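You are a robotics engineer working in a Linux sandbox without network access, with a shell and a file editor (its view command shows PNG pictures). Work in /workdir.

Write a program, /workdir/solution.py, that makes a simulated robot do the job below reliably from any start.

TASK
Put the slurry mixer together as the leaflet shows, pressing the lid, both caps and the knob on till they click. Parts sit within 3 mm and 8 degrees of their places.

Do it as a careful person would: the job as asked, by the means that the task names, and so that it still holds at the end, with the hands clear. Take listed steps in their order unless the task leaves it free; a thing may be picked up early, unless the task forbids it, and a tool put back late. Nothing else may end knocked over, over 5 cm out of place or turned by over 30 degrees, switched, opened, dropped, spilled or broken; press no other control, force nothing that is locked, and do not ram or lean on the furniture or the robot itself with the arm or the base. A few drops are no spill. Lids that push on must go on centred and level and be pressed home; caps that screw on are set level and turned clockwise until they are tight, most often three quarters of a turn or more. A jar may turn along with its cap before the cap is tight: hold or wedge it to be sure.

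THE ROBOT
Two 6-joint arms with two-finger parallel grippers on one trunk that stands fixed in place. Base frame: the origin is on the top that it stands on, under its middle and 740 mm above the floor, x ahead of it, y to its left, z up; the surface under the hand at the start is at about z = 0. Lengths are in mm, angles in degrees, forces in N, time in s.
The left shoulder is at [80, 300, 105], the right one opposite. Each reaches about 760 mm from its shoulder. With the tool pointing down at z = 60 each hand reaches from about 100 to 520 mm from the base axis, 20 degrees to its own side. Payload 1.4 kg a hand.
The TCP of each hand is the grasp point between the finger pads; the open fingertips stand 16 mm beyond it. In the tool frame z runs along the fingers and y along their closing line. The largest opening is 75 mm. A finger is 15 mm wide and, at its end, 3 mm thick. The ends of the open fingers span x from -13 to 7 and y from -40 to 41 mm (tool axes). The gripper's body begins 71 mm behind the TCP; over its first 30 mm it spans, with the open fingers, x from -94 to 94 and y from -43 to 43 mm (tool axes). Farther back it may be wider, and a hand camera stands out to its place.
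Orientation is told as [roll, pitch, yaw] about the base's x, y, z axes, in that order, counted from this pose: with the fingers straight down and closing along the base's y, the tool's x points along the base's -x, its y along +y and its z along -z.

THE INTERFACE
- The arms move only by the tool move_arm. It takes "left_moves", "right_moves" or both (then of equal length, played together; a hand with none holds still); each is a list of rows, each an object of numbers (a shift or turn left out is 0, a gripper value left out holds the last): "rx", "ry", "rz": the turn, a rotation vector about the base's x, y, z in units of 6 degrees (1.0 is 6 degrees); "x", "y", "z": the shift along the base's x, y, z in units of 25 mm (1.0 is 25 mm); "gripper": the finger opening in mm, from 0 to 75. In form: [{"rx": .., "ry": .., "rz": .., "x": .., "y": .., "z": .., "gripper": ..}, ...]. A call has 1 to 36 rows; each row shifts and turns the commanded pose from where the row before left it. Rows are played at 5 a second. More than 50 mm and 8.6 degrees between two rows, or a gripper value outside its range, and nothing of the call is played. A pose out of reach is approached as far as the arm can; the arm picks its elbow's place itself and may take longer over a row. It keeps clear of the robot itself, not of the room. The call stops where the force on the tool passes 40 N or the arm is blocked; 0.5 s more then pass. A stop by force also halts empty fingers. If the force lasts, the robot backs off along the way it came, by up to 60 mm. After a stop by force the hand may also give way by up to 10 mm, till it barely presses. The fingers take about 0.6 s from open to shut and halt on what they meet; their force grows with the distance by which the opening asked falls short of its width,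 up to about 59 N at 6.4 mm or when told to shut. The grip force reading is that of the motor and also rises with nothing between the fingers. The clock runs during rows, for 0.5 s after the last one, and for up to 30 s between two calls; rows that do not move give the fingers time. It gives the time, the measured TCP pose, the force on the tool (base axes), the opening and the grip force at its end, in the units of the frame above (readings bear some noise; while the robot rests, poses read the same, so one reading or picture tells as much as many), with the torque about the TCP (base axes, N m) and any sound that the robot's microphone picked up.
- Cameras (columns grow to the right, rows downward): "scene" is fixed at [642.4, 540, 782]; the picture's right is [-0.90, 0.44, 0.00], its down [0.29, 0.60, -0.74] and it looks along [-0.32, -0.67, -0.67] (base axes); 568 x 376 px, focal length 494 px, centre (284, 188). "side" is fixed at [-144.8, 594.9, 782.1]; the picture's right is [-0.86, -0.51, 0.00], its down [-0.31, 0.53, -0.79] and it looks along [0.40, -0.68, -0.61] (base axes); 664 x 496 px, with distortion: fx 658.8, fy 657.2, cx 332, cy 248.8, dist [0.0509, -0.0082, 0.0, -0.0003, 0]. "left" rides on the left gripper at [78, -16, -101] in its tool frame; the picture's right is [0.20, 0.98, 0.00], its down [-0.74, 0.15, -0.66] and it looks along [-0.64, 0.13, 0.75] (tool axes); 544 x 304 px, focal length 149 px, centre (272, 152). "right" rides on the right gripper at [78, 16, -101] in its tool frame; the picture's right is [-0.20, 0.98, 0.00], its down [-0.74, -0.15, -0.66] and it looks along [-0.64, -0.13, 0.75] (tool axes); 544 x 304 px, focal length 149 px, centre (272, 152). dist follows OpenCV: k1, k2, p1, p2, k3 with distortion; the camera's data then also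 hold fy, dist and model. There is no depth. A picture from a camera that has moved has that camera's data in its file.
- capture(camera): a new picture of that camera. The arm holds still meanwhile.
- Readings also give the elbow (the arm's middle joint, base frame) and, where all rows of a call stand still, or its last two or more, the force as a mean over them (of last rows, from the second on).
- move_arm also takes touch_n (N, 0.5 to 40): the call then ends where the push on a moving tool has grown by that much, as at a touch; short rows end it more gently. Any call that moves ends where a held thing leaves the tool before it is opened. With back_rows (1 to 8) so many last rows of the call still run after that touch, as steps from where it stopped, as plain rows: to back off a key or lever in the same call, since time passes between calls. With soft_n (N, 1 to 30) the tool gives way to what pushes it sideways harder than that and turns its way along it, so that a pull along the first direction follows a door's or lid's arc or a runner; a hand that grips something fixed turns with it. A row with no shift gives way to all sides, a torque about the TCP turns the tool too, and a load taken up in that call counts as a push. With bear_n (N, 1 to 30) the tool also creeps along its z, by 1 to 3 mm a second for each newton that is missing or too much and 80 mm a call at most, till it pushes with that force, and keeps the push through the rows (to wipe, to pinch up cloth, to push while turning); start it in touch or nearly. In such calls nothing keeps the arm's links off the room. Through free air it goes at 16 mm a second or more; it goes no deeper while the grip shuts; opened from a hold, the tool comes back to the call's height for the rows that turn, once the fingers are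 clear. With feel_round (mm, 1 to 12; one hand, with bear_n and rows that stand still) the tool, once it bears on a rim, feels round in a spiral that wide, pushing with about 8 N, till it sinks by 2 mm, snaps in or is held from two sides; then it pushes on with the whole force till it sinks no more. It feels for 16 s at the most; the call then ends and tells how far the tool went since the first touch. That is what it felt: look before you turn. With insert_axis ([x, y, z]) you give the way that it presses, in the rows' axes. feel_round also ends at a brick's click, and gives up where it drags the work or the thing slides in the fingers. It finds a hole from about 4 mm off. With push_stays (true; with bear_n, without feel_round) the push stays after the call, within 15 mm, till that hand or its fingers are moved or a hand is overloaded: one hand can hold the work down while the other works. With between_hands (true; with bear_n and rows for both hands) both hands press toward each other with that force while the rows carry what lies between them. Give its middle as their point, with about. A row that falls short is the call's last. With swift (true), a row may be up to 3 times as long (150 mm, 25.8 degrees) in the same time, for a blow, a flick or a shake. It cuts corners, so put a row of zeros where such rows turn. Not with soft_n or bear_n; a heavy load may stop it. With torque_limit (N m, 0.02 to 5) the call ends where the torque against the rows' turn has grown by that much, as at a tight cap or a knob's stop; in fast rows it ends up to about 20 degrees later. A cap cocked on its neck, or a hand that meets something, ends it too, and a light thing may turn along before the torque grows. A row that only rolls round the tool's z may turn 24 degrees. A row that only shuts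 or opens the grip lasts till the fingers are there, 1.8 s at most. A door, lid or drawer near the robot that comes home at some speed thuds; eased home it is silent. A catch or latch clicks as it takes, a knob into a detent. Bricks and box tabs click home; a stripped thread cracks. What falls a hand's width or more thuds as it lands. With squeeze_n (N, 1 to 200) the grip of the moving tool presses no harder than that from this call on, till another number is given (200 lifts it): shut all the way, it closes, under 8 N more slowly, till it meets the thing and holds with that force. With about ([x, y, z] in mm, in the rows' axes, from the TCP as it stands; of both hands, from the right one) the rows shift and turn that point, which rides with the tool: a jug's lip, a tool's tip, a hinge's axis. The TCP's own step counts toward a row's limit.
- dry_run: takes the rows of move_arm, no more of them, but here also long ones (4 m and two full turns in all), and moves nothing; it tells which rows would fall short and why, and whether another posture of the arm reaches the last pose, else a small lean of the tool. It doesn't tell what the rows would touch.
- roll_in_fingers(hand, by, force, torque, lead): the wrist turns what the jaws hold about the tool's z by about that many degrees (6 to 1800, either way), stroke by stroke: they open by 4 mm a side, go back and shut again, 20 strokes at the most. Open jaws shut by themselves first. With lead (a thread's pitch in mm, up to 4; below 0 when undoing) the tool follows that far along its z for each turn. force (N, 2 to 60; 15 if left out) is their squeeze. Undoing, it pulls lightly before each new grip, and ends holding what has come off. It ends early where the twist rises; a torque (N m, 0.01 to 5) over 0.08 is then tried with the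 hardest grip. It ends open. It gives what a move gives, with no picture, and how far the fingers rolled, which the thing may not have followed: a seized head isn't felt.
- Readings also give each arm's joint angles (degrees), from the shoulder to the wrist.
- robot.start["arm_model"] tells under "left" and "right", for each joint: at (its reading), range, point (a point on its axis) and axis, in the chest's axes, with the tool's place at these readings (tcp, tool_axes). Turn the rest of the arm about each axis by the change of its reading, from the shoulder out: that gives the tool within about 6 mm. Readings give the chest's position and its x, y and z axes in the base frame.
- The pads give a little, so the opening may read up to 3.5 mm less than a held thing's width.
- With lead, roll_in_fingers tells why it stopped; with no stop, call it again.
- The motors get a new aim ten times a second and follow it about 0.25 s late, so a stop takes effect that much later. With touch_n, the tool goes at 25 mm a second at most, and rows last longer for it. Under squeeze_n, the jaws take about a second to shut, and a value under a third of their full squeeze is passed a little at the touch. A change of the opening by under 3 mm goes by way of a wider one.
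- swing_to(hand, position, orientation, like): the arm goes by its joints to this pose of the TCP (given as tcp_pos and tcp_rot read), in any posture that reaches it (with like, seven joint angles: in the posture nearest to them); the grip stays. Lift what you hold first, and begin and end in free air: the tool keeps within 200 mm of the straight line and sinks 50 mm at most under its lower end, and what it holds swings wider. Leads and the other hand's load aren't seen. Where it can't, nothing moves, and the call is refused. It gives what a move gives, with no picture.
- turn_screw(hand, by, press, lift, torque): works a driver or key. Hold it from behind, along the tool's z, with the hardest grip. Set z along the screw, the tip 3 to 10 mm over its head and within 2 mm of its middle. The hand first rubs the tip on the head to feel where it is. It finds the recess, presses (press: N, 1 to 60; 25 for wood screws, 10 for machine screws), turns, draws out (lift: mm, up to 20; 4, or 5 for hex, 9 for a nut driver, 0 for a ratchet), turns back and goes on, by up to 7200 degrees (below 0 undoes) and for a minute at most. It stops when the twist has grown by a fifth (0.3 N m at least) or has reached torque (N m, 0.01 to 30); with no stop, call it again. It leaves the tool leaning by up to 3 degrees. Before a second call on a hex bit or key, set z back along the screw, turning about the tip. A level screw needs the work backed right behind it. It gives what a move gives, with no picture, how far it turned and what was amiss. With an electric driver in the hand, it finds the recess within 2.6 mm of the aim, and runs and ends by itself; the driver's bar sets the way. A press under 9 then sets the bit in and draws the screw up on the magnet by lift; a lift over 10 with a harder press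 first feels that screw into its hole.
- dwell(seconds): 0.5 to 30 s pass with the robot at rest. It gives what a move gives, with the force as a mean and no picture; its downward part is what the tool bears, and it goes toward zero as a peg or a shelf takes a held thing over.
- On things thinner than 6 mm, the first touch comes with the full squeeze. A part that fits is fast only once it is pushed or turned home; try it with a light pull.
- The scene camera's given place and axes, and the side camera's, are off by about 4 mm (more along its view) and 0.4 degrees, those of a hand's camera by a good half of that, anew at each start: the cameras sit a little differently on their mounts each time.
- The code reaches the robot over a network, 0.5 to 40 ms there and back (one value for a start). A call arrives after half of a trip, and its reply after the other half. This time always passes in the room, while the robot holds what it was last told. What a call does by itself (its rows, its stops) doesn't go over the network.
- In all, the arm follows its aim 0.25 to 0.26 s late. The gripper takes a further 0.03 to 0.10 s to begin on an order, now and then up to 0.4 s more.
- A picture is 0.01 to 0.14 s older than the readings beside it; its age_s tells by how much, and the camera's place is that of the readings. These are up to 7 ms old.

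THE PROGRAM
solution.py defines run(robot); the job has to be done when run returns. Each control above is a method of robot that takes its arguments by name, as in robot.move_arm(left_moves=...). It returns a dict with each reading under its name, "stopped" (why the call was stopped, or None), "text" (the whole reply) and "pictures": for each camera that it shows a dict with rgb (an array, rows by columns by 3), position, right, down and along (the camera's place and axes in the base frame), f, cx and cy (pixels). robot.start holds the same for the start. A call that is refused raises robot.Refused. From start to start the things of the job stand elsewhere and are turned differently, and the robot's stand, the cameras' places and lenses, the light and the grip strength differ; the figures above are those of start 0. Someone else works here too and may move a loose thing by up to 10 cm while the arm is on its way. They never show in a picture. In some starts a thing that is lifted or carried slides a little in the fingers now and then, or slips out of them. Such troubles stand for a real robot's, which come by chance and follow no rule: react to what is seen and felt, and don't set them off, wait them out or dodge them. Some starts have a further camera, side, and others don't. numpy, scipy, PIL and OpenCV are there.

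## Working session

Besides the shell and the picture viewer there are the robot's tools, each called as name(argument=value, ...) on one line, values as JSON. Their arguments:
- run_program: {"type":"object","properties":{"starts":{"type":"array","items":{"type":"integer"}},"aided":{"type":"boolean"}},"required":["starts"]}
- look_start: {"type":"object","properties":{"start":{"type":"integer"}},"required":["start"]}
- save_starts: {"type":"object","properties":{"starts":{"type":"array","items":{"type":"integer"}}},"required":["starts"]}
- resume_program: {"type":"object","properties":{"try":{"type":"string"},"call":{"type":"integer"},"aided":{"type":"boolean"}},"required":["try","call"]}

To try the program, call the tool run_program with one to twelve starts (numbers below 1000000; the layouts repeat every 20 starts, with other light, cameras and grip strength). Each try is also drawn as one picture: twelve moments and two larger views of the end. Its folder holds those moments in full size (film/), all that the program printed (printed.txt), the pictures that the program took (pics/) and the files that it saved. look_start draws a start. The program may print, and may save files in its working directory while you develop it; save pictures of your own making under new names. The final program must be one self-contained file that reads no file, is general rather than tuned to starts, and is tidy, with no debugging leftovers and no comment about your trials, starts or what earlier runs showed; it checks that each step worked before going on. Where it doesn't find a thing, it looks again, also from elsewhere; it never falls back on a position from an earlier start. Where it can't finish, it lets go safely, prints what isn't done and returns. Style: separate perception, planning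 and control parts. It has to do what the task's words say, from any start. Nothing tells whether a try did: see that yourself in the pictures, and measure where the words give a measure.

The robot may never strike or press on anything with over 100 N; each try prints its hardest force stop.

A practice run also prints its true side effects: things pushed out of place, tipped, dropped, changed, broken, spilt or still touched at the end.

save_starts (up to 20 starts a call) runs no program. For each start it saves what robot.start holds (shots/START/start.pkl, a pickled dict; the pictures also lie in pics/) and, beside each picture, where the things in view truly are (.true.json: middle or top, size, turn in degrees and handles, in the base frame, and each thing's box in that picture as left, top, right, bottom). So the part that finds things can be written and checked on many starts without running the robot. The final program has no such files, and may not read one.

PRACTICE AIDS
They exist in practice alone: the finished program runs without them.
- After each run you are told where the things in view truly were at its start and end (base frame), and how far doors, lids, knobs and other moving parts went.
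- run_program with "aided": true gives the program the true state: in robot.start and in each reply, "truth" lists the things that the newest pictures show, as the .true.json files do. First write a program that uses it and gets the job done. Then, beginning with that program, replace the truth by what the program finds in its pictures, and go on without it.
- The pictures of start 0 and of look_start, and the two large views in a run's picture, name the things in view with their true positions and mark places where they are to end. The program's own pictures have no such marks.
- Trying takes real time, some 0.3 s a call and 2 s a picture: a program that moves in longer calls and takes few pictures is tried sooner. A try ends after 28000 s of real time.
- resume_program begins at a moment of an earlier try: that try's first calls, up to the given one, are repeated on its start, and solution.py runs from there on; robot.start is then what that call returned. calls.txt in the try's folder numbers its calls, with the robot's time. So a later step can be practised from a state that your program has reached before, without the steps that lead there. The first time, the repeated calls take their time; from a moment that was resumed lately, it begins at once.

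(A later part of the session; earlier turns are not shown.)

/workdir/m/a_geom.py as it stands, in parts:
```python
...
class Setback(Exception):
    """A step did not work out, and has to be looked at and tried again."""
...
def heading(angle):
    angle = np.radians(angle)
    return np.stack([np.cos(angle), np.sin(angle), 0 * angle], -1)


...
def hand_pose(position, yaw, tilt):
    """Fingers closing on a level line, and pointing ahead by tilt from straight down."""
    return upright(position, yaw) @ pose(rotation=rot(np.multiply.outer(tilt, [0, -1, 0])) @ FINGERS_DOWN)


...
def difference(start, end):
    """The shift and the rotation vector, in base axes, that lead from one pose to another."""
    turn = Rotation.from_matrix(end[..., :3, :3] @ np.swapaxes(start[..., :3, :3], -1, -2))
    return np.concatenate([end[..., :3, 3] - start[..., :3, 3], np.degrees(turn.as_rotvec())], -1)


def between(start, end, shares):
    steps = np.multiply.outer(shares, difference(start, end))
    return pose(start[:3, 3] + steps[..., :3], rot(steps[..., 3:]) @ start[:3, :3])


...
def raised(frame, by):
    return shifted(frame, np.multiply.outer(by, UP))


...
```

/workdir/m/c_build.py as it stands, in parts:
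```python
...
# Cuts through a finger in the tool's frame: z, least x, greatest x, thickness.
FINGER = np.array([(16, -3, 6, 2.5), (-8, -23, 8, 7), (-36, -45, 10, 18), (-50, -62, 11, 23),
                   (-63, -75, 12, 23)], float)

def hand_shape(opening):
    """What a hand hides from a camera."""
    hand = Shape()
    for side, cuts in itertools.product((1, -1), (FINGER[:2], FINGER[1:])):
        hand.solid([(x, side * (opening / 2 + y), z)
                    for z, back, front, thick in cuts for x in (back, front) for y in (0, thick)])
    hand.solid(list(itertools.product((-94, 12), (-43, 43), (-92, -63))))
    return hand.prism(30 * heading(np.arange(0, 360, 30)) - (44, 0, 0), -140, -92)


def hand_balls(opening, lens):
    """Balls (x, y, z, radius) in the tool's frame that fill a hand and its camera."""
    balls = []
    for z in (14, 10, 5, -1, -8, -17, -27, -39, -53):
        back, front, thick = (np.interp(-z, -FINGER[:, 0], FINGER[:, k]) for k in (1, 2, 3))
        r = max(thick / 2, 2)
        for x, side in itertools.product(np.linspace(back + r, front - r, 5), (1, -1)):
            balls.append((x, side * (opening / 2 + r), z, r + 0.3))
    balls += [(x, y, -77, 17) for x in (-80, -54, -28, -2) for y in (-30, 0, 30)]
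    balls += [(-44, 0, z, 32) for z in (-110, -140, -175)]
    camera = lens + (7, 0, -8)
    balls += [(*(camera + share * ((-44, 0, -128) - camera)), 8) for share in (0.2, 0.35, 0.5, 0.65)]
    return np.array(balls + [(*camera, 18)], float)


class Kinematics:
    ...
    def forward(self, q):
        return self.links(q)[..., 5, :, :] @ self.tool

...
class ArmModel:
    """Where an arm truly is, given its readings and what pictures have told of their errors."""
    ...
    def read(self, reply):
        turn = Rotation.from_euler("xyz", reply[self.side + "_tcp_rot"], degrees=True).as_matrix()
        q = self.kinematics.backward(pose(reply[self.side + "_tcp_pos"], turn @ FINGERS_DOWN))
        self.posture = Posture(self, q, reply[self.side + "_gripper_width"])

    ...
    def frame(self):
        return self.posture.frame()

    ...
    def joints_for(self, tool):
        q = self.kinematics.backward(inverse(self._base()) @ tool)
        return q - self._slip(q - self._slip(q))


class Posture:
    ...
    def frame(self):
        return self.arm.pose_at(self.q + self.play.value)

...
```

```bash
        self.focal = picture["f"]
        self.centre = np.array([picture["cx"], picture["cy"]]) - 0.5
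        self.slope_x, self.slope_y = slopes(self.rgb)
        self.grain = grain_of(self.slope_x, self.slope_y, 5.0)
        self.open = self._beside_hand()
        self.hsv = cv2.cvtColor(self.rgb / self._table_colour(), cv2.COLOR_RGB2HSV)

    def _beside_hand(self):
        mask = np.ones(self.rgb.shape[:2], np.float32)
        for *_, corners in self.hands[0][0].solids:
            uv = self.project(apply(self.posture.frame(), corners)).clip(-9999, 9999)
            cv2.fillConvexPoly(mask, cv2.convexHull(uv.astype(np.int32)), 0.0)
        return cv2.erode(mask, np.ones((7, 7)), borderValue=0)

    def _table_colour(self):
        spots = np.stack(np.meshgrid(*np.linspace(*WORK_AREA, 60)[8:-8].T, 0), -1).reshape(-1, 3)
        uv = self.project(spots)
        colours = sample(self.rgb, uv[sample(self.open, uv) > 0.99])
        if len(colours) < 50:
            colours = self.rgb[self.open > 0][::50]
        greyest = np.argsort(np.ptp(colours, axis=1) / (colours.max(1) + 1))[:len(colours) * 3 // 4]
        return np.median(colours[greyest], 0).clip(1)

    def frame(self):
        return self.posture.frame() @ self.arm.mount @ twist(self.arm.mount_error.value)

    def unknowns(self):
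        return self.posture.unknowns()

    def pixels(self, points):
        """Pixel places of points that are given in the camera's frame."""
        return points[..., :2] / np.maximum(points[..., 2:], 0.01) * self.focal + self.centre

    def project(self, points):
        return self.pixels(apply(inverse(self.frame()), points))

    def on_level(self, uv, z):
        """Where the rays of pixels meet a level plane, and how far off that is along the view."""
        camera = self.frame()
        rays = np.c_[(uv - self.centre) / self.focal, np.ones(len(uv))] @ camera[:3, :3].T
        depth = (z - camera[2, 3]) / np.minimum(rays[:, 2], -1e-6)
        return camera[:3, 3] + rays * depth[:, None], depth

    def painted(self, paint):
        low, high = zip(*paint)
        return cv2.inRange(self.hsv, np.array(low, float), np.array(high, float)).astype(np.float32) / 255

    def shows(self, points, things=()):
        """Which points are in the picture and not behind a hand or one of these things."""
        camera = self.frame()
        uv = self.pixels(apply(inverse(camera), points))
        shown = np.all((uv > 3) & (uv < self.size - 4), -1)
        for shape, link, margin in [(t.shape, t, -0.35) for t in things] + [(*h, 1.0) for h in self.hands]:
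            if shown.any():
                into = inverse(link.frame())
                shown[shown] = ~shape.hides(apply(into, points[shown]), apply(into, camera[:3, 3]), margin)
        return shown

    def outline(self, thing, others=()):
        """A thing's visible edge points, in its own frame, and their normals in the picture."""
        frame = thing.frame()
        seen = inverse(self.frame()) @ frame
        eye = inverse(seen)[:3, 3]
        points, along, keep = thing.shape.edges_from(eye)
        keep &= abs(np.sum(along * unit(points - eye), 1)) < 0.99
        near = [t for t in others if t is not thing and norm((t.position - frame[:3, 3])[:2]) < 130]
        keep[keep] = self.shows(apply(frame, points[keep]), [thing] + near)
        points, along = points[keep], along[keep]
        step = self.pixels(apply(seen, points + 0.1 * along)) - self.pixels(apply(seen, points))
        return points, unit(step[:, ::-1] * [1, -1])

    def nearest_edges(self, uv, normals, reach):
        """For each point, the likeliest edge along its normal, and how clear that edge is."""
        steps = np.arange(-reach - 0.5, reach + 0.51, 0.5)
        across = normals[:, None]
        at = uv[:, None] + steps[:, None] * across
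        slope = sample(self.slope_x, at) * across[..., :1] + sample(self.slope_y, at) * across[..., 1:]
        profile = cv2.GaussianBlur(np.sqrt(np.mean(slope ** 2, -1)), (3, 1), 0.8)
        before, middle, after = profile[:, :-2], profile[:, 1:-1], profile[:, 2:]
        peaks = (middle > before) & (middle >= after)
        merit = peaks * np.sqrt(middle) * np.exp(-0.5 * (steps[1:-1] / (0.7 * reach)) ** 2)
        best = (np.arange(len(uv)), merit.argmax(1))
        bend = np.minimum(before[best] + after[best] - 2 * middle[best], -1e-6)
        offset = steps[1:-1][best[1]] + 0.25 * np.clip((before[best] - after[best]) / bend, -1, 1)
        strength = middle[best] * peaks[best]
        return uv + offset[:, None] * normals, strength ** 2 / (strength ** 2 + 5.0 ** 2)

    def detail(self, points):
        """Pixels per millimetre at these points."""
        return self.focal / apply(inverse(self.frame()), points)[..., 2].clip(100)


# Points of a thing, and the pixels at which they were seen. Only the distance along the normal counts.
Sighting = namedtuple("Sighting", "view thing points pixels normals weights")


def sensitivity(link, free):
    """How a thing or a camera moves (shift and turn about the base's origin) per sigma of each unknown."""
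    back, own, columns = inverse(link.frame()), link.unknowns(), []
    for unknown in free:
        for k, sigma in enumerate(unknown.sigma):
            moved = np.eye(4)
            if unknown in own:
                unknown.value[k] += 1e-3 * sigma
                moved = link.frame() @ back
                unknown.value[k] -= 1e-3 * sigma
            columns.append([*moved[:3, 3], moved[2, 1], moved[0, 2], moved[1, 0]])
    return np.array(columns).T / 1e-3


def solve(sightings, free, tolerance):
    """Robust least squares: set the free unknowns so that the sightings agree."""
    links = {link for s in sightings for link in (s.view, s.thing)}
    moves = {link: sensitivity(link, free) for link in links}
    for _ in range(4):
        frames = {link: link.frame() for link in links}
        pull = -np.concatenate([u.value / u.sigma for u in free])
        stiffness = np.eye(len(pull))
        for s in sightings:
            points = apply(frames[s.thing], s.points)
            seen = apply(inverse(frames[s.view]), points)
            miss = np.sum((s.pixels - s.view.pixels(seen)) * s.normals, 1)
            rows = np.c_[s.normals, -np.sum(s.normals * seen[:, :2], 1) / seen[:, 2]]
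            rows = rows * s.view.focal / seen[:, 2:] @ frames[s.view][:3, :3].T
            rows = np.c_[rows, np.cross(points, rows)]
            weighted = rows.T * s.weights / (1 + (miss / tolerance) ** 2) ** 2
            relative = moves[s.thing] - moves[s.view]
            stiffness += relative.T @ (weighted @ rows) @ relative
            pull += relative.T @ (weighted @ miss)
        step = np.linalg.solve(stiffness, pull)
        for unknown, part in zip(free, np.split(step, np.cumsum([len(u.sigma) for u in free]))):
            unknown.value += part * unknown.sigma


def adjust(views, things, free, others=(), reaches=(2.5, 2.0, 1.5)):
    """Draw the outlines of things onto the edges in the pictures."""
    for reach in reaches:
        sightings = []
        for view, thing in itertools.product(views, things):
            points, normals = view.outline(thing, {*things, *others})
            if len(points) >= 5:
                placed = apply(thing.frame(), points)
                pixels, clear = view.nearest_edges(view.project(placed), normals, reach)
                weights = 4 * clear * view.detail(placed).clip(max=1) ** 2
                sightings.append(Sighting(view, thing, points, pixels, normals, weights))
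        solve(sightings, free, reach / 2.5)


def edge_match(views, thing, outlines, shifts):
    """How well a thing's outlines lie on edges, for a stack of shifts: from 0 (chance) to 1."""
    frames, total, count = thing.frame(shifts), 0.0, 3.0
    for view, (points, normals) in zip(views, outlines):
        if len(points):
            weights = view.detail(apply(frames[0], points)) ** 2
            grain = sample(view.grain, view.pixels(apply(inverse(view.frame()) @ frames, points)))
            total = total + grain.reshape(len(frames), -1) @ (doubled(normals) * weights[:, None]).ravel()
            count += weights.sum()
    return np.zeros(len(frames)) + total / count


def paint_match(views, thing, shifts, others=()):
    """The share of a thing's core that shows its paint, for a stack of shifts."""
    cores, total, count = apply(thing.frame(shifts), thing.kind.core), 0.0, 0.05
    for view in views:
        weights = view.shows(cores[0], [t for t in others if t is not thing]) * view.detail(cores[0]) ** 2
        if weights.any():
            total = total + sample(view.painted(thing.kind.paint), view.project(cores)) @ weights
            count += weights.sum()
    return np.zeros(len(cores)) + total / count


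def likeness(views, thing, others=(), shifts=None):
    """How much the pictures look as if the thing were there."""
    stack = thing.shift.value[None] if shifts is None else shifts
    edges = edge_match(views, thing, [view.outline(thing, others) for view in views], stack)
    scores = edges * (0.25 + 0.75 * np.minimum(paint_match(views, thing, stack, others) / 0.7, 1))
    return scores[0] if shifts is None else scores


def search(views, thing, others=(), count=400):
    """Try poses all over the thing's uncertainty, closing in on the likeliest."""
    random = np.random.default_rng(0)
    shift = thing.shift
    best = np.array([shift.value, np.zeros(6)])
    for spread in (1.0, 0.5, 0.25, 0.1):
        tries = best[random.integers(len(best), size=count)]
        tries = np.r_[best, tries + random.normal(size=(count, 6)) * shift.sigma * spread]
        scores = likeness(views, thing, others, tries) - 0.004 * np.sum((tries / shift.sigma) ** 2, 1)
        best = tries[np.argsort(-scores)[:8]]
        shift.value = best[0].copy()


def fit(views, thing, others=(), count=400):
    """Find a thing near where it is expected, and tell how well it then matches."""
    search(views, thing, others, count)
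    adjust(views, [thing], [thing.shift], others, (2.0, 1.5))
    return likeness(views, thing, others)


E
cat > m/e_find.py <<'E'
# ======================================================================
# Perception: finding things on the table
# ======================================================================

def patches(view, kind):
    """Pixel and rough place of each patch of colour that could be this part."""
    _, _, boxes, middles = cv2.connectedComponentsWithStats(view.painted(kind.paint).astype(np.uint8))
    places, depths = view.on_level(middles, kind.core[0, 2])
    width = 2 * kind.shape.tubes[0][3]
    for (x, y, w, h, area), uv, place, depth in list(zip(boxes, middles, places, depths))[1:]:
        whole = view.open[y:y + h, x:x + w].min() > 0
        size = np.sqrt(area) * depth / view.focal / width
        if whole and 0.5 < size < 1.9 and np.all((place[:2] > WORK_AREA[0]) & (place[:2] < WORK_AREA[1])):
            yield uv, place


def calibrate_roughly(views):
    """Take the largest errors out of the arm models, with the brightly coloured parts as marks."""
    marks, candidates = [], {}
    for kind in (LID, KNOB, SPOUT_CAP, SPACER):
        found = [(view, uv, place) for view in views for uv, place in patches(view, kind)]
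        if len(found) >= 3:
            places = np.array([place for *_, place in found])
            closeness = np.exp(-(cdist(places, places) / 30) ** 2)
            crowd = [sum(other is view and norm(p - place) < 100 for other, _, p in found)
                     for view, _, place in found]
            middle = places[np.argmax(closeness @ (1 / np.array(crowd) ** 2))]
            marks.append(Thing(kind).put(pose(middle), [30, 30, 1, 0, 0, 0]))
            candidates[marks[-1]] = found
    free = [mark.shift for mark in marks] + [e for arm in {v.arm: 0 for v in views} for e in arm.errors]
    for tolerance in (20, 10, 5, 3, 2):
        sightings = []
        for mark, view in itertools.product(marks, views):
            pixels = [uv for seen_in, uv, _ in candidates[mark] if seen_in is view]
            if pixels:
                uv = min(pixels, key=lambda p: norm(p - view.project(mark.position)))
                weight = 0.3 if mark.kind is LID else 1.0
                sightings.append(Sighting(view, mark, np.zeros((2, 3)), uv, np.eye(2), weight))
        solve(sightings, free, tolerance)


class Sweep:
    """Many pictures laid onto level planes. Edges that truly lie at a plane's height add up there."""

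    CELL = 1.5
    RIM = 110       # cells of padding, enough for the longest part

    def __init__(self, views, area=WORK_AREA):
        self.views, self.corner = views, area[0]
        xs, ys = (np.arange(low, high, self.CELL) for low, high in area.T)
        self.grid = np.stack(np.meshgrid(xs, ys, 0.0), -1)[:, :, 0].astype(np.float32)
        self.layers = {}

    def layer(self, z):
        if z not in self.layers:
            total, count = 0.0, 0.03
            for view in self.views:
                seen = cv2.transform(self.grid, (inverse(view.frame()) @ pose(z * UP))[:3])
                uv = view.pixels(seen).astype(np.float32)
                weight = sample(view.open, uv) * (view.focal / seen[..., 2].clip(150)) ** 2
                total = total + grain_of(*slopes(sample(view.rgb, uv)), 4.0) * weight[..., None]
                count = count + weight[..., None]
            rim = (self.RIM, self.RIM)
            self.layers[z] = np.pad((total / count).astype(np.float32), (rim, rim, (0, 0)))
        return self.layers[z]

    def match(self, shape, frame):
        """For every cell, how well the level edges of a shape match when it is moved there."""
        eye = apply(inverse(frame), 1e4 * UP)
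        points, along, keep = shape.edges_from(eye)
        points, along = apply(frame, points), along @ frame[:3, :3].T
        keep = np.flatnonzero(keep & (abs(along[:, 2]) < 0.5))
        rows, columns = self.grid.shape[:2]
        total = np.zeros((rows, columns), np.float32)
        for point, direction in zip(points[keep], -doubled(unit(along[keep, :2]))):
            x, y = np.round(point[:2] / self.CELL).astype(int) + self.RIM
            layer = self.layer(1 + 2.25 * round((point[2] - 1) / 2.25))
            total += cv2.transform(layer[y:y + rows, x:x + columns], direction[None])
        return total / len(keep)

    def guesses(self, kind, lie, count):
        """The likeliest poses for a part that lies this way."""
        period = kind.period if abs(lie[2, 2]) > 0.99 else 360
        yaws = np.arange(0, max(period, 1), 3.0 if kind is SHAFT else 6.0)
        scores = np.array([self.match(kind.shape, upright((0, 0, 0), yaw) @ lie) for yaw in yaws])
        best = scores.max(0)
        peaks = np.argwhere(best >= cv2.dilate(best, np.ones((7, 7))))
        for row, column in peaks[np.argsort(-best[tuple(peaks.T)])[:count]]:
            yield upright(self.grid[row, column], yaws[scores[:, row, column].argmax()])

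    def find(self, kind, others, lies=(np.eye(4),)):
        """The best match for a part where none of the others is, and its likeness."""
        guesses = [Thing(kind).put(origin, on_table(1.5, 5), lie=lie)
                   for lie in lies for origin in self.guesses(kind, lie, 25)]
        guesses = [g for g in guesses if not any(overlap(g, other) for other in others)]
        guesses.sort(key=lambda g: -likeness(best_views(self.views, g, 4), g))
        results = [(fit(best_views(self.views, g, 6), g, others, 100), g) for g in guesses[:3]]
        return max(results, key=lambda result: result[0], default=(0.0, None))


def overlap(thing, other):
    core = apply(inverse(other.frame()) @ thing.frame(), thing.kind.core)
    return other.shape.distance(core).min() < 0


def best_views(views, thing, count):
    core = apply(thing.frame(), thing.kind.core)
    return sorted(views, key=lambda v: -sample(v.open, v.project(core)) @ v.detail(core))[:count]


E
cat > lib.py <<'E'
import os;os.environ["OMP_NUM_THREADS"]=os.environ["OPENBLAS_NUM_THREADS"]="1"
import sys,glob,pickle,json,time
from mont import *
for f in sorted(glob.glob('/workdir/m/[a-y]_*.py')): exec(compile(open(f).read(),f,'exec'))
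cv2.setNumThreads(1)
np.set_printoptions(precision=2,suppress=True,linewidth=200)
def start(s): return pickle.load(open(f'shots/{s}/start.pkl','rb'))
def truth(s): return json.load(open(f'shots/{s}/pics/000_scene.true.json'))['things']
def draw(v,things,s=3,box=None,hands=False):
    im=cv2.resize((255*(v.rgb[...,::-1]/255)**.8).astype('u1'),None,fx=s,fy=s,interpolation=cv2.INTER_CUBIC)
    for t in things:
        for u in v.project(apply(t.frame(),v.outline(t,things)[0])): cv2.circle(im,tuple(((u+.5)*s-.5).round().astype(int).tolist()),1 if s>2 else 0,(0,0,255),-1)
    if hands:
        for sh,l in v.hands:
            for *_,c in sh.solids:
                uv=(v.project(apply(l.frame(),c)).clip(-3000,3000)+.5)*s
                cv2.polylines(im,[cv2.convexHull(uv.astype('i4'))],True,(0,255,0))
    if box is not None:
        c,r=box;u=np.clip(v.project(np.array(c,float)),r,v.size-r);x,y=((u-r)*s).astype(int);im=im[y:y+int(2*r*s),x:x+int(2*r*s)]
    return im
E
cat > t10.py <<'E'
from lib import *
S=start(0);A={h:ArmModel(S,h) for h in('left','right')}
for h in A:
    print(A[h].q,S[h+'_joint angles'],A[h].kinematics.points.tolist(),A[h].mount[:3,3])
    q=np.array([[20,10,100,50,70,-40.],[-30,-20,120,20,130,90]]);print(A[h].kinematics.backward(A[h].kinematics.forward(q)))
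L=pickle.load(open('runs/006_start9/log.pkl','rb'))
S=start(9);A={h:ArmModel(S,h) for h in('left','right')}
o=[e for e in L if e[0]=='move'][-1][5]
for a in A.values(): a.read(o);print(a.q,o[a.side+'_joint angles'])
P={e[2]:e[3] for e in L if e[0]=='pic'}
mont([draw(View(A[h],P[h],A[g]),[],3,hands=True) for h,g in(('left','right'),('right','left'))],'v/a.png',1)
E
python3 t10.py
```

```text
[ 0.57 24.79 76.5  78.48 88.7   1.07] [0.6, 24.8, 0.0, 76.5, 78.5, 88.7, 1.1] [[60.0, 300.0, 64.0], [80.0, 300.0, 105.0], [80.0, 300.0, 369.0], [325.0, 300.0, 429.0], [325.0, 300.0, 355.0], [325.0, 300.0, 355.0]] [  77.57  -16.31 -100.63]
[[ 20.  10. 100.  50.  70. -40.]
 [-30. -20. 120.  20. 130.  90.]]
[ 0.59 25.5  73.99 81.09 88.79  0.99] [0.6, 25.6, 0.0, 73.9, 81.1, 88.7, 1.0] [[60.0, -300.0, 64.0], [80.0, -300.0, 105.0], [80.0, -300.0, 369.0], [325.0, -300.0, 429.0], [325.0, -300.0, 355.0], [325.0, -300.0, 355.0]] [  77.36   16.18 -100.68]
[[ 20.  10. 100.  50.  70. -40.]
 [-30. -20. 120.  20. 130.  90.]]
[ 49.08   0.07  98.53  61.18 106.54  36.45] [49.1, 0.1, 0.0, 98.5, 61.2, 106.5, 36.5]
[47.58 -4.42 97.94 59.86 90.07  2.13] [47.6, -4.4, 0.0, 97.9, 59.9, 90.1, 2.2]
```

View /workdir/v/a.png

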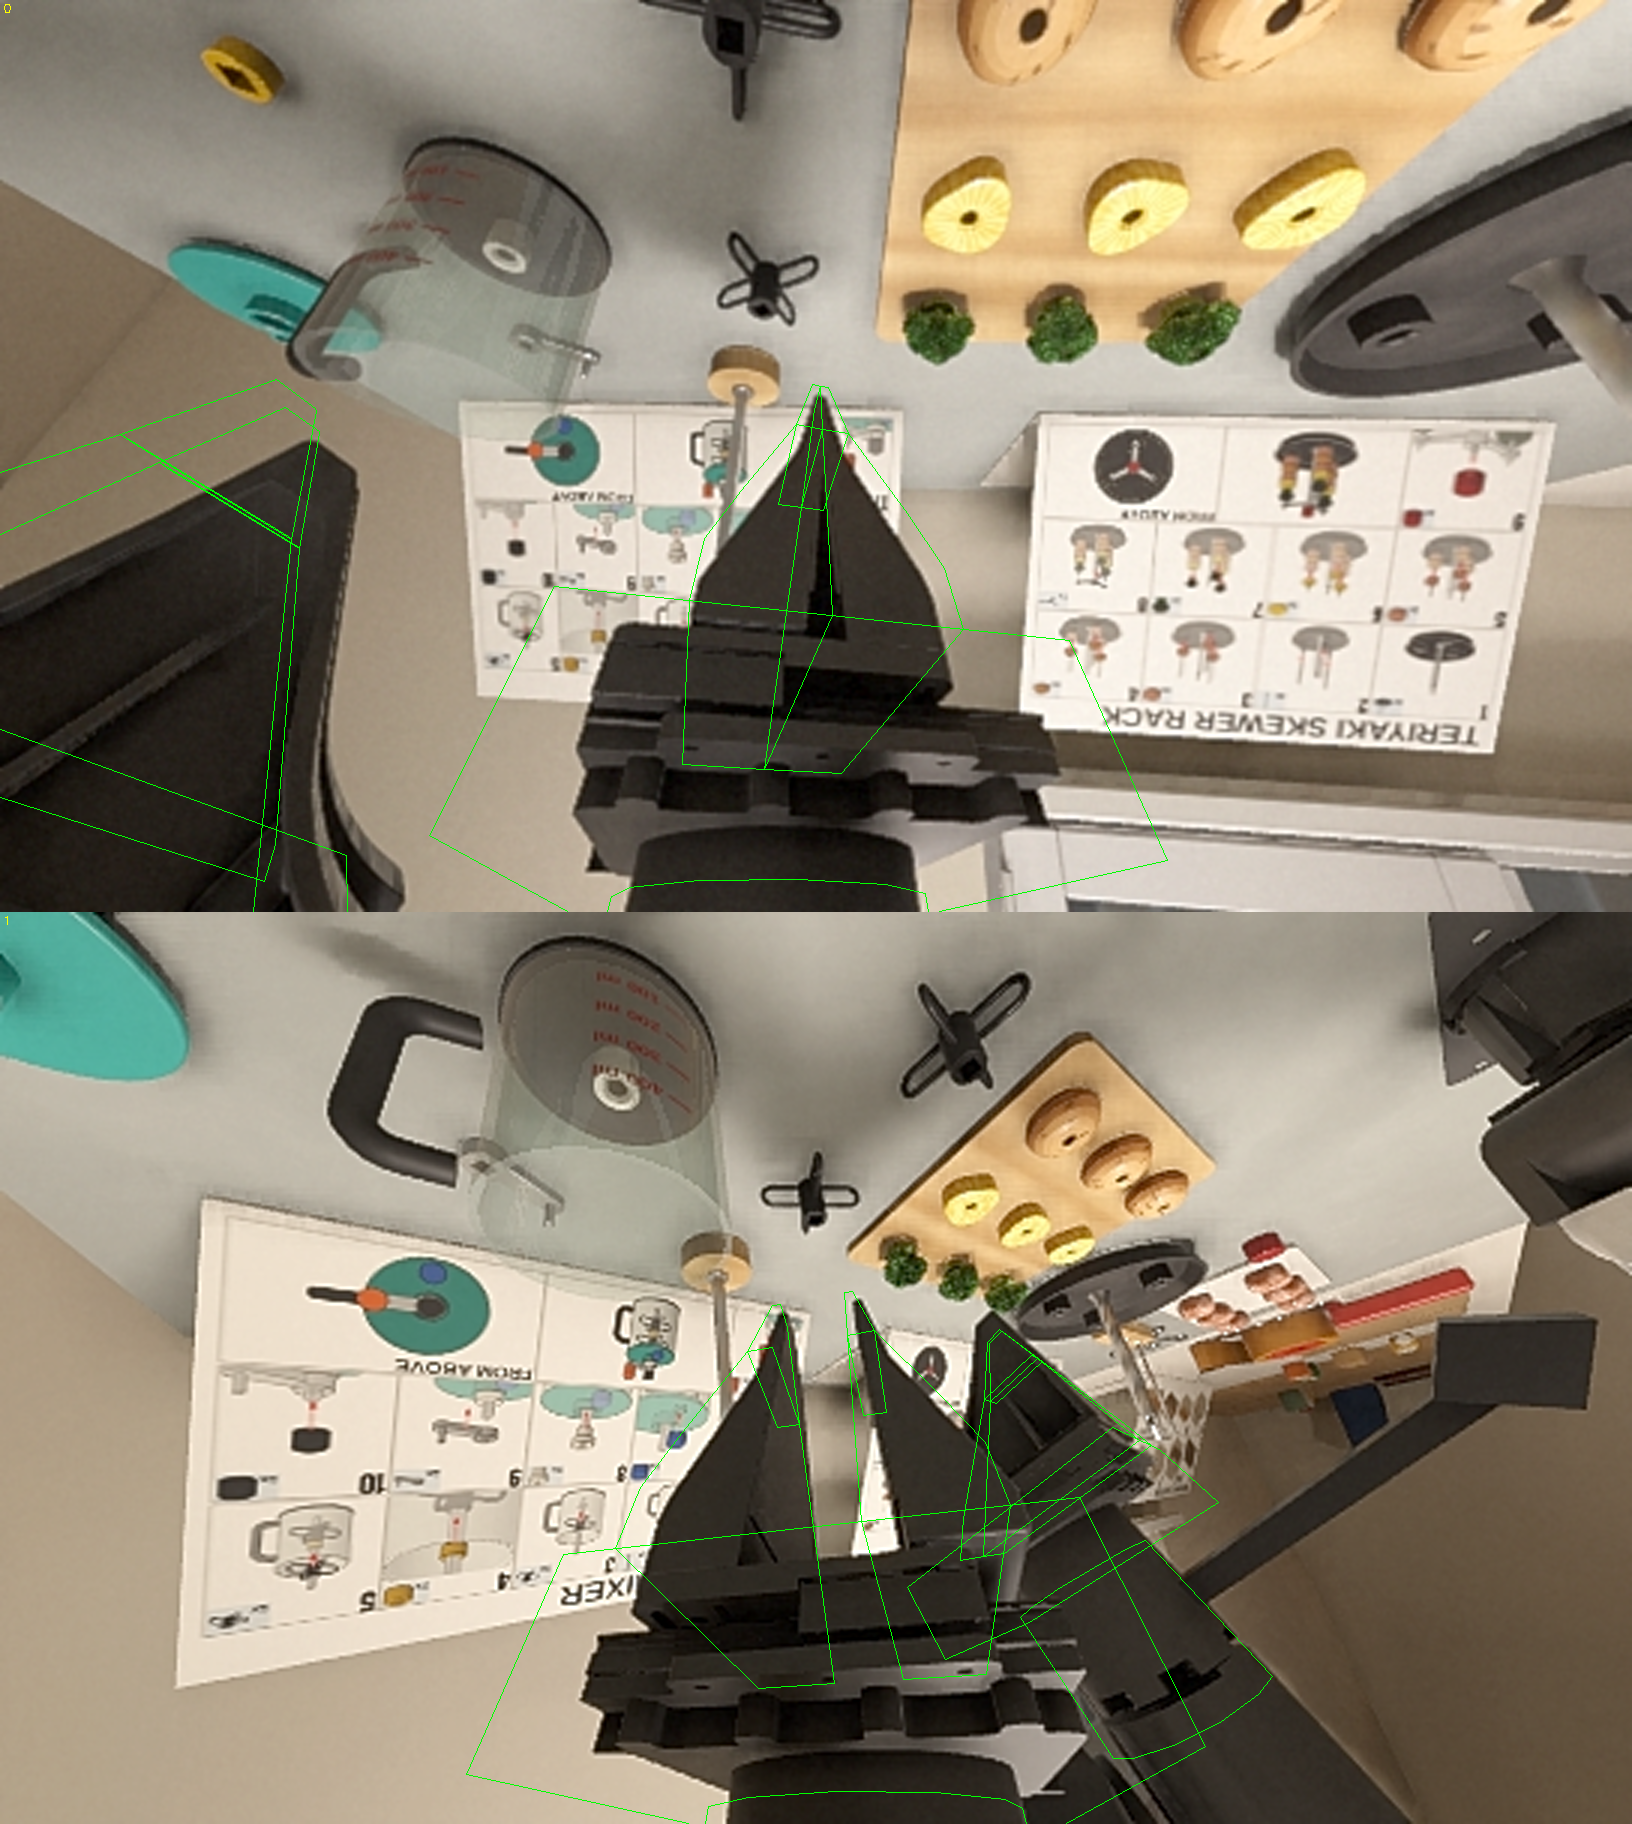

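```bash
cd /workdir && python3 - <<'E'
import re
s=open('m/c_build.py').read()
s=s.replace("""FINGER = np.array([(16, -3, 6, 2.5), (-8, -23, 8, 7), (-36, -45, 10, 18), (-50, -62, 11, 23),
                   (-63, -75, 12, 23)], float)""","""FINGER = np.array([(15, -4, 5, 2.5), (-8, -24, 7, 7), (-36, -46, 7, 18), (-50, -63, 7, 23),
                   (-63, -76, 7, 23)], float)""").replace("(-94, 12), (-43, 43)","(-94, 6), (-43, 43)").replace("(-80, -54, -28, -2)","(-80, -56, -32, -8)")
open('m/c_build.py','w').write(s)
E
cat > m/h_control.py <<'E'
# ======================================================================
# Control: moving an arm whose joints stick
# ======================================================================

class Arm:
    """Drives one arm along paths of joint angles.

    A joint only moves once its command leads it by a band of about a degree. The driver
    keeps track of the command, learns the bands and leads each joint by its own.
    """

    ROWS = 36
    SHAKE = np.array([1.0, 1.9, -2.2, 2.3, 2.2, 1.8])
    STIFFNESS = np.array([80, 80, 80, 10, 10, 10]) * 1000.0     # N mm per radian

    def __init__(self, robot, model):
        self.robot, self.model, self.side = robot, model, model.side
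        self.kinematics = model.kinematics
        self.command = model.q.copy()
        self.band = np.array([0.35, 1.2, 1.1, 1.15, 1.05, 0.78])
        self.middle = np.array([0.0, -0.1, -0.3, 0.1, 0.0, 0.0])
        self.reply = robot.start
        self.sounds = []

    def _rows(self, commands):
        poses = self.kinematics.forward(np.array([self.command, *commands]))
        steps = difference(poses[:-1], poses[1:]) / (25, 25, 25, 6, 6, 6)
        return [dict(zip(("x", "y", "z", "rx", "ry", "rz"), map(float, step))) for step in steps]

    def play(self, commands, opening=None, **options):
        commands = np.clip(commands, *(self.kinematics.limits + (0.7, -0.7)).T)
        for first in range(0, len(commands), self.ROWS):
            part = commands[first:first + self.ROWS]
            rows = self._rows(part)
            if opening is not None and first == 0:
                rows[0]["gripper"] = float(opening)
            self.reply = self.robot.move_arm(**{self.side + "_moves": rows}, **options)
            self.model.read(self.reply)
            self.command = part[-1]
            self.sounds += [line for line in self.reply["text"].split("\n") if "click" in line]
            if self.reply["stopped"] or "out of reach" in self.reply["text"]:
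                self.command = self.model.q + self.middle
                raise Setback(self.reply["stopped"] or f"the {self.side} arm fell short")

    def allows(self, path):
        """Whether the robot itself would let the arm take this path."""
        picks = np.linspace(0, len(path) - 1, min(len(path), self.ROWS)).round().astype(int)
        return "fall short" not in self.robot.dry_run(**{self.side + "_moves": self._rows(path[picks])})["text"]

    def glide(self, path, pace=22.0, opening=None, hold=3):
        """Follow a path from where the arm is, by pace mm a row at most, gently at both ends."""
        path = np.array([self.model.q, *path])
        steps = difference(*(self.kinematics.forward(part) for part in (path[:-1], path[1:])))
        lengths = np.max([norm(steps[:, :3], axis=1), 4 * norm(steps[:, 3:], axis=1),
                          2 * abs(np.diff(path, axis=0)).max(1)], 0)
        way = np.r_[0, np.cumsum(lengths + 1e-9)]
        count = int(way[-1] / pace) + 5
        speeds = np.min([np.arange(1, count + 1) / 3, np.arange(count, 0, -1) / 5, np.ones(count)], 0)
        marks = np.r_[0, np.cumsum(speeds)] / speeds.sum() * way[-1]
        goals = np.array([np.interp(marks, way, joint) for joint in path.T]).T
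        leads = np.clip(np.diff(goals, axis=0) / speeds[:, None] * speeds.sum() / 0.25, -1, 1)
        commands = list(goals[1:] + self.middle + leads * self.band)
        self.play(commands + commands[-1:] * hold + [path[-1] + self.middle], opening)
        short = path[-1] - self.model.q
        telling = (abs(path[-1] - path[0]) > 1.5) & (abs(leads[-1]) == 1) & (abs(short).max() < 0.9)
        self.middle += 0.25 * short * telling
        self.band += 0.2 * short * leads[-1] * telling

    def settle(self, q, within=0.8, tries=3):
        """Come to rest exactly at q, by shaking the joints about it less and less."""
        swings = np.linspace(0.8, 0.2, 32) * (-1) ** (np.arange(32) // 2)
        for _ in range(tries):
            self.play(q + self.middle + np.outer([0, *swings, 0], self.SHAKE))
            self.middle += np.clip(q - self.model.q, -0.8, 0.8) * 0.9
            if self.miss(q) < within:
                break

    def miss(self, q):
        """How far the fingertips are from where they would be at q."""
        return norm(difference(self.kinematics.forward(q), self.kinematics.forward(self.model.q))[:3])

    def grip(self, opening, force=200):
        self.play([self.command] * 4, opening, squeeze_n=force)
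        return self.model.opening


E
cat > m/z_dev.py <<'E'


import pickle as _pickle, time as _time, re as _re, os as _os
np.set_printoptions(precision=2, suppress=True, linewidth=200)
class Recorder:
    def __init__(s, robot):
        s._r = robot; s.start = robot.start; s.Refused = robot.Refused; s.log = [('start', {}, robot.start)]
    def __getattr__(s, name):
        def call(**kw):
            try: o = getattr(s._r, name)(**kw)
            except s.Refused as e:
                s.log.append((name, kw, {'refused': str(e)})); raise
            s.log.append((name, kw, o)); return o
        return call
_NOTES = []
def _note(*a):
    _NOTES.append('%d %s' % (len(_REC.log) - 1, ' '.join('%.2f' % x if isinstance(x, float) else str(x) for x in a)))
def _truth(name):
    for _, _, o in _REC.log[::-1][:1]:
        return [(t['centre'], t['yaw'], t['tilt'], t['foot_top_z']) for t in o.get('truth', []) if t['name'].endswith(name)]
_run = run
def run(robot):
    global _REC
    _REC = Recorder(robot)
    try: _run(_REC)
    finally:
        _pickle.dump(_REC.log, open('log.pkl', 'wb')); open('notes.txt', 'w').write('\n'.join(_NOTES) + '\n')
E
cat > src/q1.py <<'E'
PARKED = np.array([0, -20, 95, 70, 90, 0.0])
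SURVEY = {
    "left": [(20, -5, 88, 84, 90, -60), (35, 20, 58, 84, 100, -90), (52, 5, 76, 80, 100, -100), (50, 28, 52, 70, 80, -30),
             (58, 20, 58, 84, 90, 40), (45, -5, 88, 84, 90, 0)],
    "right": [(-10, -5, 88, 84, 90, 0), (-20, -5, 88, 84, 90, -110), (-20, 20, 58, 84, 100, -70), (5, 33, 41, 84, 85, -90),
              (20, -5, 88, 84, 100, -112), (25, -20, 100, 78, 90, -40), (10, 20, 58, 84, 90, 10), (35, 25, 52, 84, 80, -30),
              (58, -5, 88, 84, 95, -20), (50, 28, 52, 70, 90, 60), (35, 33, 41, 84, 100, 105),
              (55, 10, 70, 84, 80, 112), (25, -5, 88, 84, 80, 112)]}
def run(robot):
    arms={h:Arm(robot,ArmModel(robot.start,h)) for h in ('left','right')}
    for a in arms.values():
        T=a.model.frame();up=hand_pose(T[:3,3]*(1,1,0)+235*UP,0,24)
        a.glide(np.r_[a.model.joints_for(between(T,up,np.linspace(0,1,8))),[PARKED]]);a.grip(0)
    for h,a in arms.items():
        for q in SURVEY[h]+[PARKED]:
            path=np.linspace(a.model.q,q,20)
            if not a.allows(path): print('no',q);continue
            a.glide(path);_note(h,a.model.q-q,a.miss(np.array(q,float)));robot.capture(camera=h)
    _note(a.band,a.middle)
    rng=np.random.default_rng(0)
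    for k in range(4):
        b=rng.uniform(0,50);T=hand_pose(a.kinematics.foot+rng.uniform(260,400)*heading(b)+205*UP,b+rng.uniform(-20,20),35)
        path=a.model.joints_for(raised(T,np.linspace(35,0,5)))
        a.glide(np.linspace(a.model.q,path[0],20));m=[a.miss(path[0])]
        a.glide(path,pace=4);m.append(a.miss(path[-1]));_note('down',a.model.q-path[-1],difference(T,a.model.frame()))
        a.glide(path[-1:],pace=4);m.append(a.miss(path[-1]));_note('again',a.model.q-path[-1],difference(T,a.model.frame()))
        for i in range(2): a.settle(path[-1],tries=1);m.append(a.miss(path[-1]))
        print(np.array(m))
E
cat m/[a-y]_*.py src/q1.py m/z_dev.py > solution.py
```

```text
(no output)
```

run_program(starts=[0,5,8], aided=true)

```text
start 0: the program ran to its end; ended at 205 s after 87 calls; force stops 0; side effects: none; picture: runs/008_start0/film.png
truly, at the start (base frame, mm): mixer jug middle [241.0, -196.0, 55.0], turned -107.0 degrees; square shaft middle [465.0, 19.0, 81.0], turned -84.0 degrees; wire beater middle [136.0, -25.0, 15.0], turned -157.0 degrees; beater spacer middle [467.0, 116.0, 6.0], turned 41.0 degrees; wire beater middle [367.0, 26.0, 15.0], turned -46.0 degrees; shaft bush middle [455.0, -137.0, 12.0], turned 134.0 degrees; mixer crank middle [376.0, -103.0, 12.0], turned 79.0 degrees; mixer lid middle [398.0, -235.0, 13.0], turned -73.0 degrees; shaft cap middle [497.0, -213.0, 8.0], turned -129.0 degrees; crank knob middle [235.0, -33.0, 14.0], turned -84.0 degrees; spout cap middle [491.0, -321.0, 8.0], turned 17.0 degrees; broccoli crown middle [386.0, 279.0, 29.0], turned -146.0 degrees; broccoli crown middle [386.0, 207.0, 29.0], turned -99.0 degrees; pineapple chunk middle [312.0, 279.0, 18.0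], turned -177.0 degrees; pineapple chunk middle [313.0, 206.0, 18.0], turned -130.0 degrees; vegetable board middle [314.0, 207.0, 5.0], turned -90.0 degrees
truly, at the end (base frame, mm): mixer jug middle [241.0, -196.0, 55.0], turned -107.0 degrees; square shaft middle [465.0, 19.0, 81.0], turned -84.0 degrees; wire beater middle [136.0, -25.0, 15.0], turned -157.0 degrees; beater spacer middle [467.0, 116.0, 6.0], turned 41.0 degrees; wire beater middle [367.0, 26.0, 15.0], turned -46.0 degrees; shaft bush middle [455.0, -137.0, 12.0], turned 134.0 degrees; mixer crank middle [376.0, -103.0, 12.0], turned 79.0 degrees; mixer lid middle [398.0, -235.0, 13.0], turned -73.0 degrees; shaft cap middle [497.0, -213.0, 8.0], turned -129.0 degrees; crank knob middle [235.0, -33.0, 14.0], turned -84.0 degrees; spout cap middle [491.0, -321.0, 8.0], turned 17.0 degrees; pineapple chunk middle [312.0, 279.0, 18.0], turned -177.0 degrees; broccoli crown middle [386.0, 279.0, 29.0], turned -146.0 degrees; mushroom cap middle [242.0, 279.0, 21.0], turned 121.0 degrees; shaft stand middle [465.0, 19.0, 11.0], turned -84.0 degrees; pineapple chunk middle [314.0, 133.0, 18.0], turned -83.0 degrees
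[2.6  1.38 0.7  1.11 0.83]
[1.65 1.17 1.8  0.13 1.33]
[2.55 0.76 0.21 1.72 1.16]
[0.37 2.92 1.9  0.22 0.44]

start 5: the program ran to its end; ended at 204 s after 87 calls; force stops 0; side effects: none; picture: runs/008_start5/film.png
truly, at the start (base frame, mm): mixer jug middle [357.0, -224.0, 55.0], turned -94.0 degrees; square shaft middle [473.0, -46.0, 81.0], turned -98.0 degrees; wire beater middle [155.0, -130.0, 15.0], turned -25.0 degrees; beater spacer middle [483.0, -160.0, 6.0], turned -63.0 degrees; wire beater middle [285.0, -73.0, 15.0], turned -29.0 degrees; shaft bush middle [121.0, -448.0, 12.0], turned 140.0 degrees; mixer crank middle [191.0, -380.0, 12.0], turned -10.0 degrees; mixer lid middle [395.0, -384.0, 13.0], turned 169.0 degrees; shaft cap middle [307.0, -322.0, 8.0], turned -89.0 degrees; crank knob middle [381.0, -104.0, 14.0], turned 13.0 degrees; spout cap middle [265.0, -290.0, 8.0], turned 45.0 degrees; skewer rack middle [361.0, 345.0, 94.0], turned -90.0 degrees; broccoli crown middle [386.0, 179.0, 29.0], turned -146.0 degrees; pineapple chunk middle [312.0, 179.0, 18.0], turned -177.0 degrees; steel skewer middle [411.0, 483.0, 90.0], turned -90.0 degrees; broccoli crown middle [386.0, 107.0, 29.0], turned -99.0 degrees
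truly, at the end (base frame, mm): mixer jug middle [357.0, -224.0, 55.0], turned -94.0 degrees; square shaft middle [473.0, -46.0, 81.0], turned -98.0 degrees; wire beater middle [155.0, -130.0, 15.0], turned -25.0 degrees; beater spacer middle [483.0, -160.0, 6.0], turned -63.0 degrees; wire beater middle [285.0, -73.0, 15.0], turned -29.0 degrees; shaft bush middle [121.0, -448.0, 12.0], turned 140.0 degrees; mixer crank middle [191.0, -380.0, 12.0], turned -10.0 degrees; mixer lid middle [395.0, -384.0, 13.0], turned 169.0 degrees; shaft cap middle [307.0, -322.0, 8.0], turned -89.0 degrees; crank knob middle [381.0, -104.0, 14.0], turned 13.0 degrees; spout cap middle [265.0, -290.0, 8.0], turned 45.0 degrees; pineapple chunk middle [314.0, 33.0, 18.0], turned -83.0 degrees; broccoli crown middle [386.0, 35.0, 29.0], turned -52.0 degrees; mushroom cap middle [242.0, 35.0, 21.0], turned -145.0 degrees; pineapple chunk middle [313.0, 106.0, 18.0], turned -130.0 degrees; broccoli crown middle [386.0, 107.0, 29.0], turned -99.0 degrees
[3.87 0.6  0.74 1.12 0.32]
[1.52 1.99 1.4  2.08 0.91]
[4.05 2.08 2.14 0.95 1.54]
[2.43 1.68 0.68 1.21 1.67]

start 8: the program ran to its end; ended at 206 s after 87 calls; force stops 0; side effects: none; picture: runs/008_start8/film.png
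truly, at the start (base frame, mm): mixer jug middle [373.0, -123.0, 55.0], turned 75.0 degrees; square shaft middle [467.0, 46.0, 81.0], turned -90.0 degrees; wire beater middle [120.0, 3.0, 15.0], turned 97.0 degrees; beater spacer middle [399.0, 31.0, 6.0], turned -78.0 degrees; wire beater middle [130.0, -106.0, 15.0], turned -17.0 degrees; shaft bush middle [273.0, -140.0, 12.0], turned -56.0 degrees; mixer crank middle [125.0, -196.0, 12.0], turned 40.0 degrees; mixer lid middle [343.0, -288.0, 13.0], turned 95.0 degrees; shaft cap middle [214.0, -136.0, 8.0], turned 180.0 degrees; crank knob middle [239.0, 48.0, 14.0], turned -177.0 degrees; spout cap middle [233.0, -235.0, 8.0], turned -179.0 degrees; broccoli crown middle [386.0, 279.0, 29.0], turned -146.0 degrees; broccoli crown middle [386.0, 207.0, 29.0], turned -99.0 degrees; pineapple chunk middle [312.0, 279.0, 18.0], turned -177.0 degrees; pineapple chunk middle [313.0, 206.0, 18.0], turned -130.0 degrees; vegetable board middle [314.0, 207.0, 5.0], turned -90.0 degrees
truly, at the end (base frame, mm): mixer jug middle [373.0, -123.0, 55.0], turned 75.0 degrees; square shaft middle [467.0, 46.0, 81.0], turned -90.0 degrees; wire beater middle [120.0, 3.0, 15.0], turned 97.0 degrees; beater spacer middle [399.0, 31.0, 6.0], turned -78.0 degrees; wire beater middle [130.0, -106.0, 15.0], turned -17.0 degrees; shaft bush middle [273.0, -140.0, 12.0], turned -56.0 degrees; mixer crank middle [125.0, -196.0, 12.0], turned 40.0 degrees; mixer lid middle [343.0, -288.0, 13.0], turned 95.0 degrees; shaft cap middle [214.0, -136.0, 8.0], turned 180.0 degrees; crank knob middle [239.0, 48.0, 14.0], turned -177.0 degrees; spout cap middle [233.0, -235.0, 8.0], turned -179.0 degrees; pineapple chunk middle [312.0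, 279.0, 18.0], turned -177.0 degrees; broccoli crown middle [386.0, 279.0, 29.0], turned -146.0 degrees; mushroom cap middle [242.0, 279.0, 21.0], turned 121.0 degrees; pineapple chunk middle [314.0, 133.0, 18.0], turned -83.0 degrees; broccoli crown middle [386.0, 135.0, 29.0], turned -52.0 degrees
[4.95 1.58 1.22 3.37 0.86]
[1.59 1.48 0.85 0.94 0.94]
[0.76 0.56 0.23 0.57 0.82]
[2.14 1.54 1.75 0.72 0.92]
```

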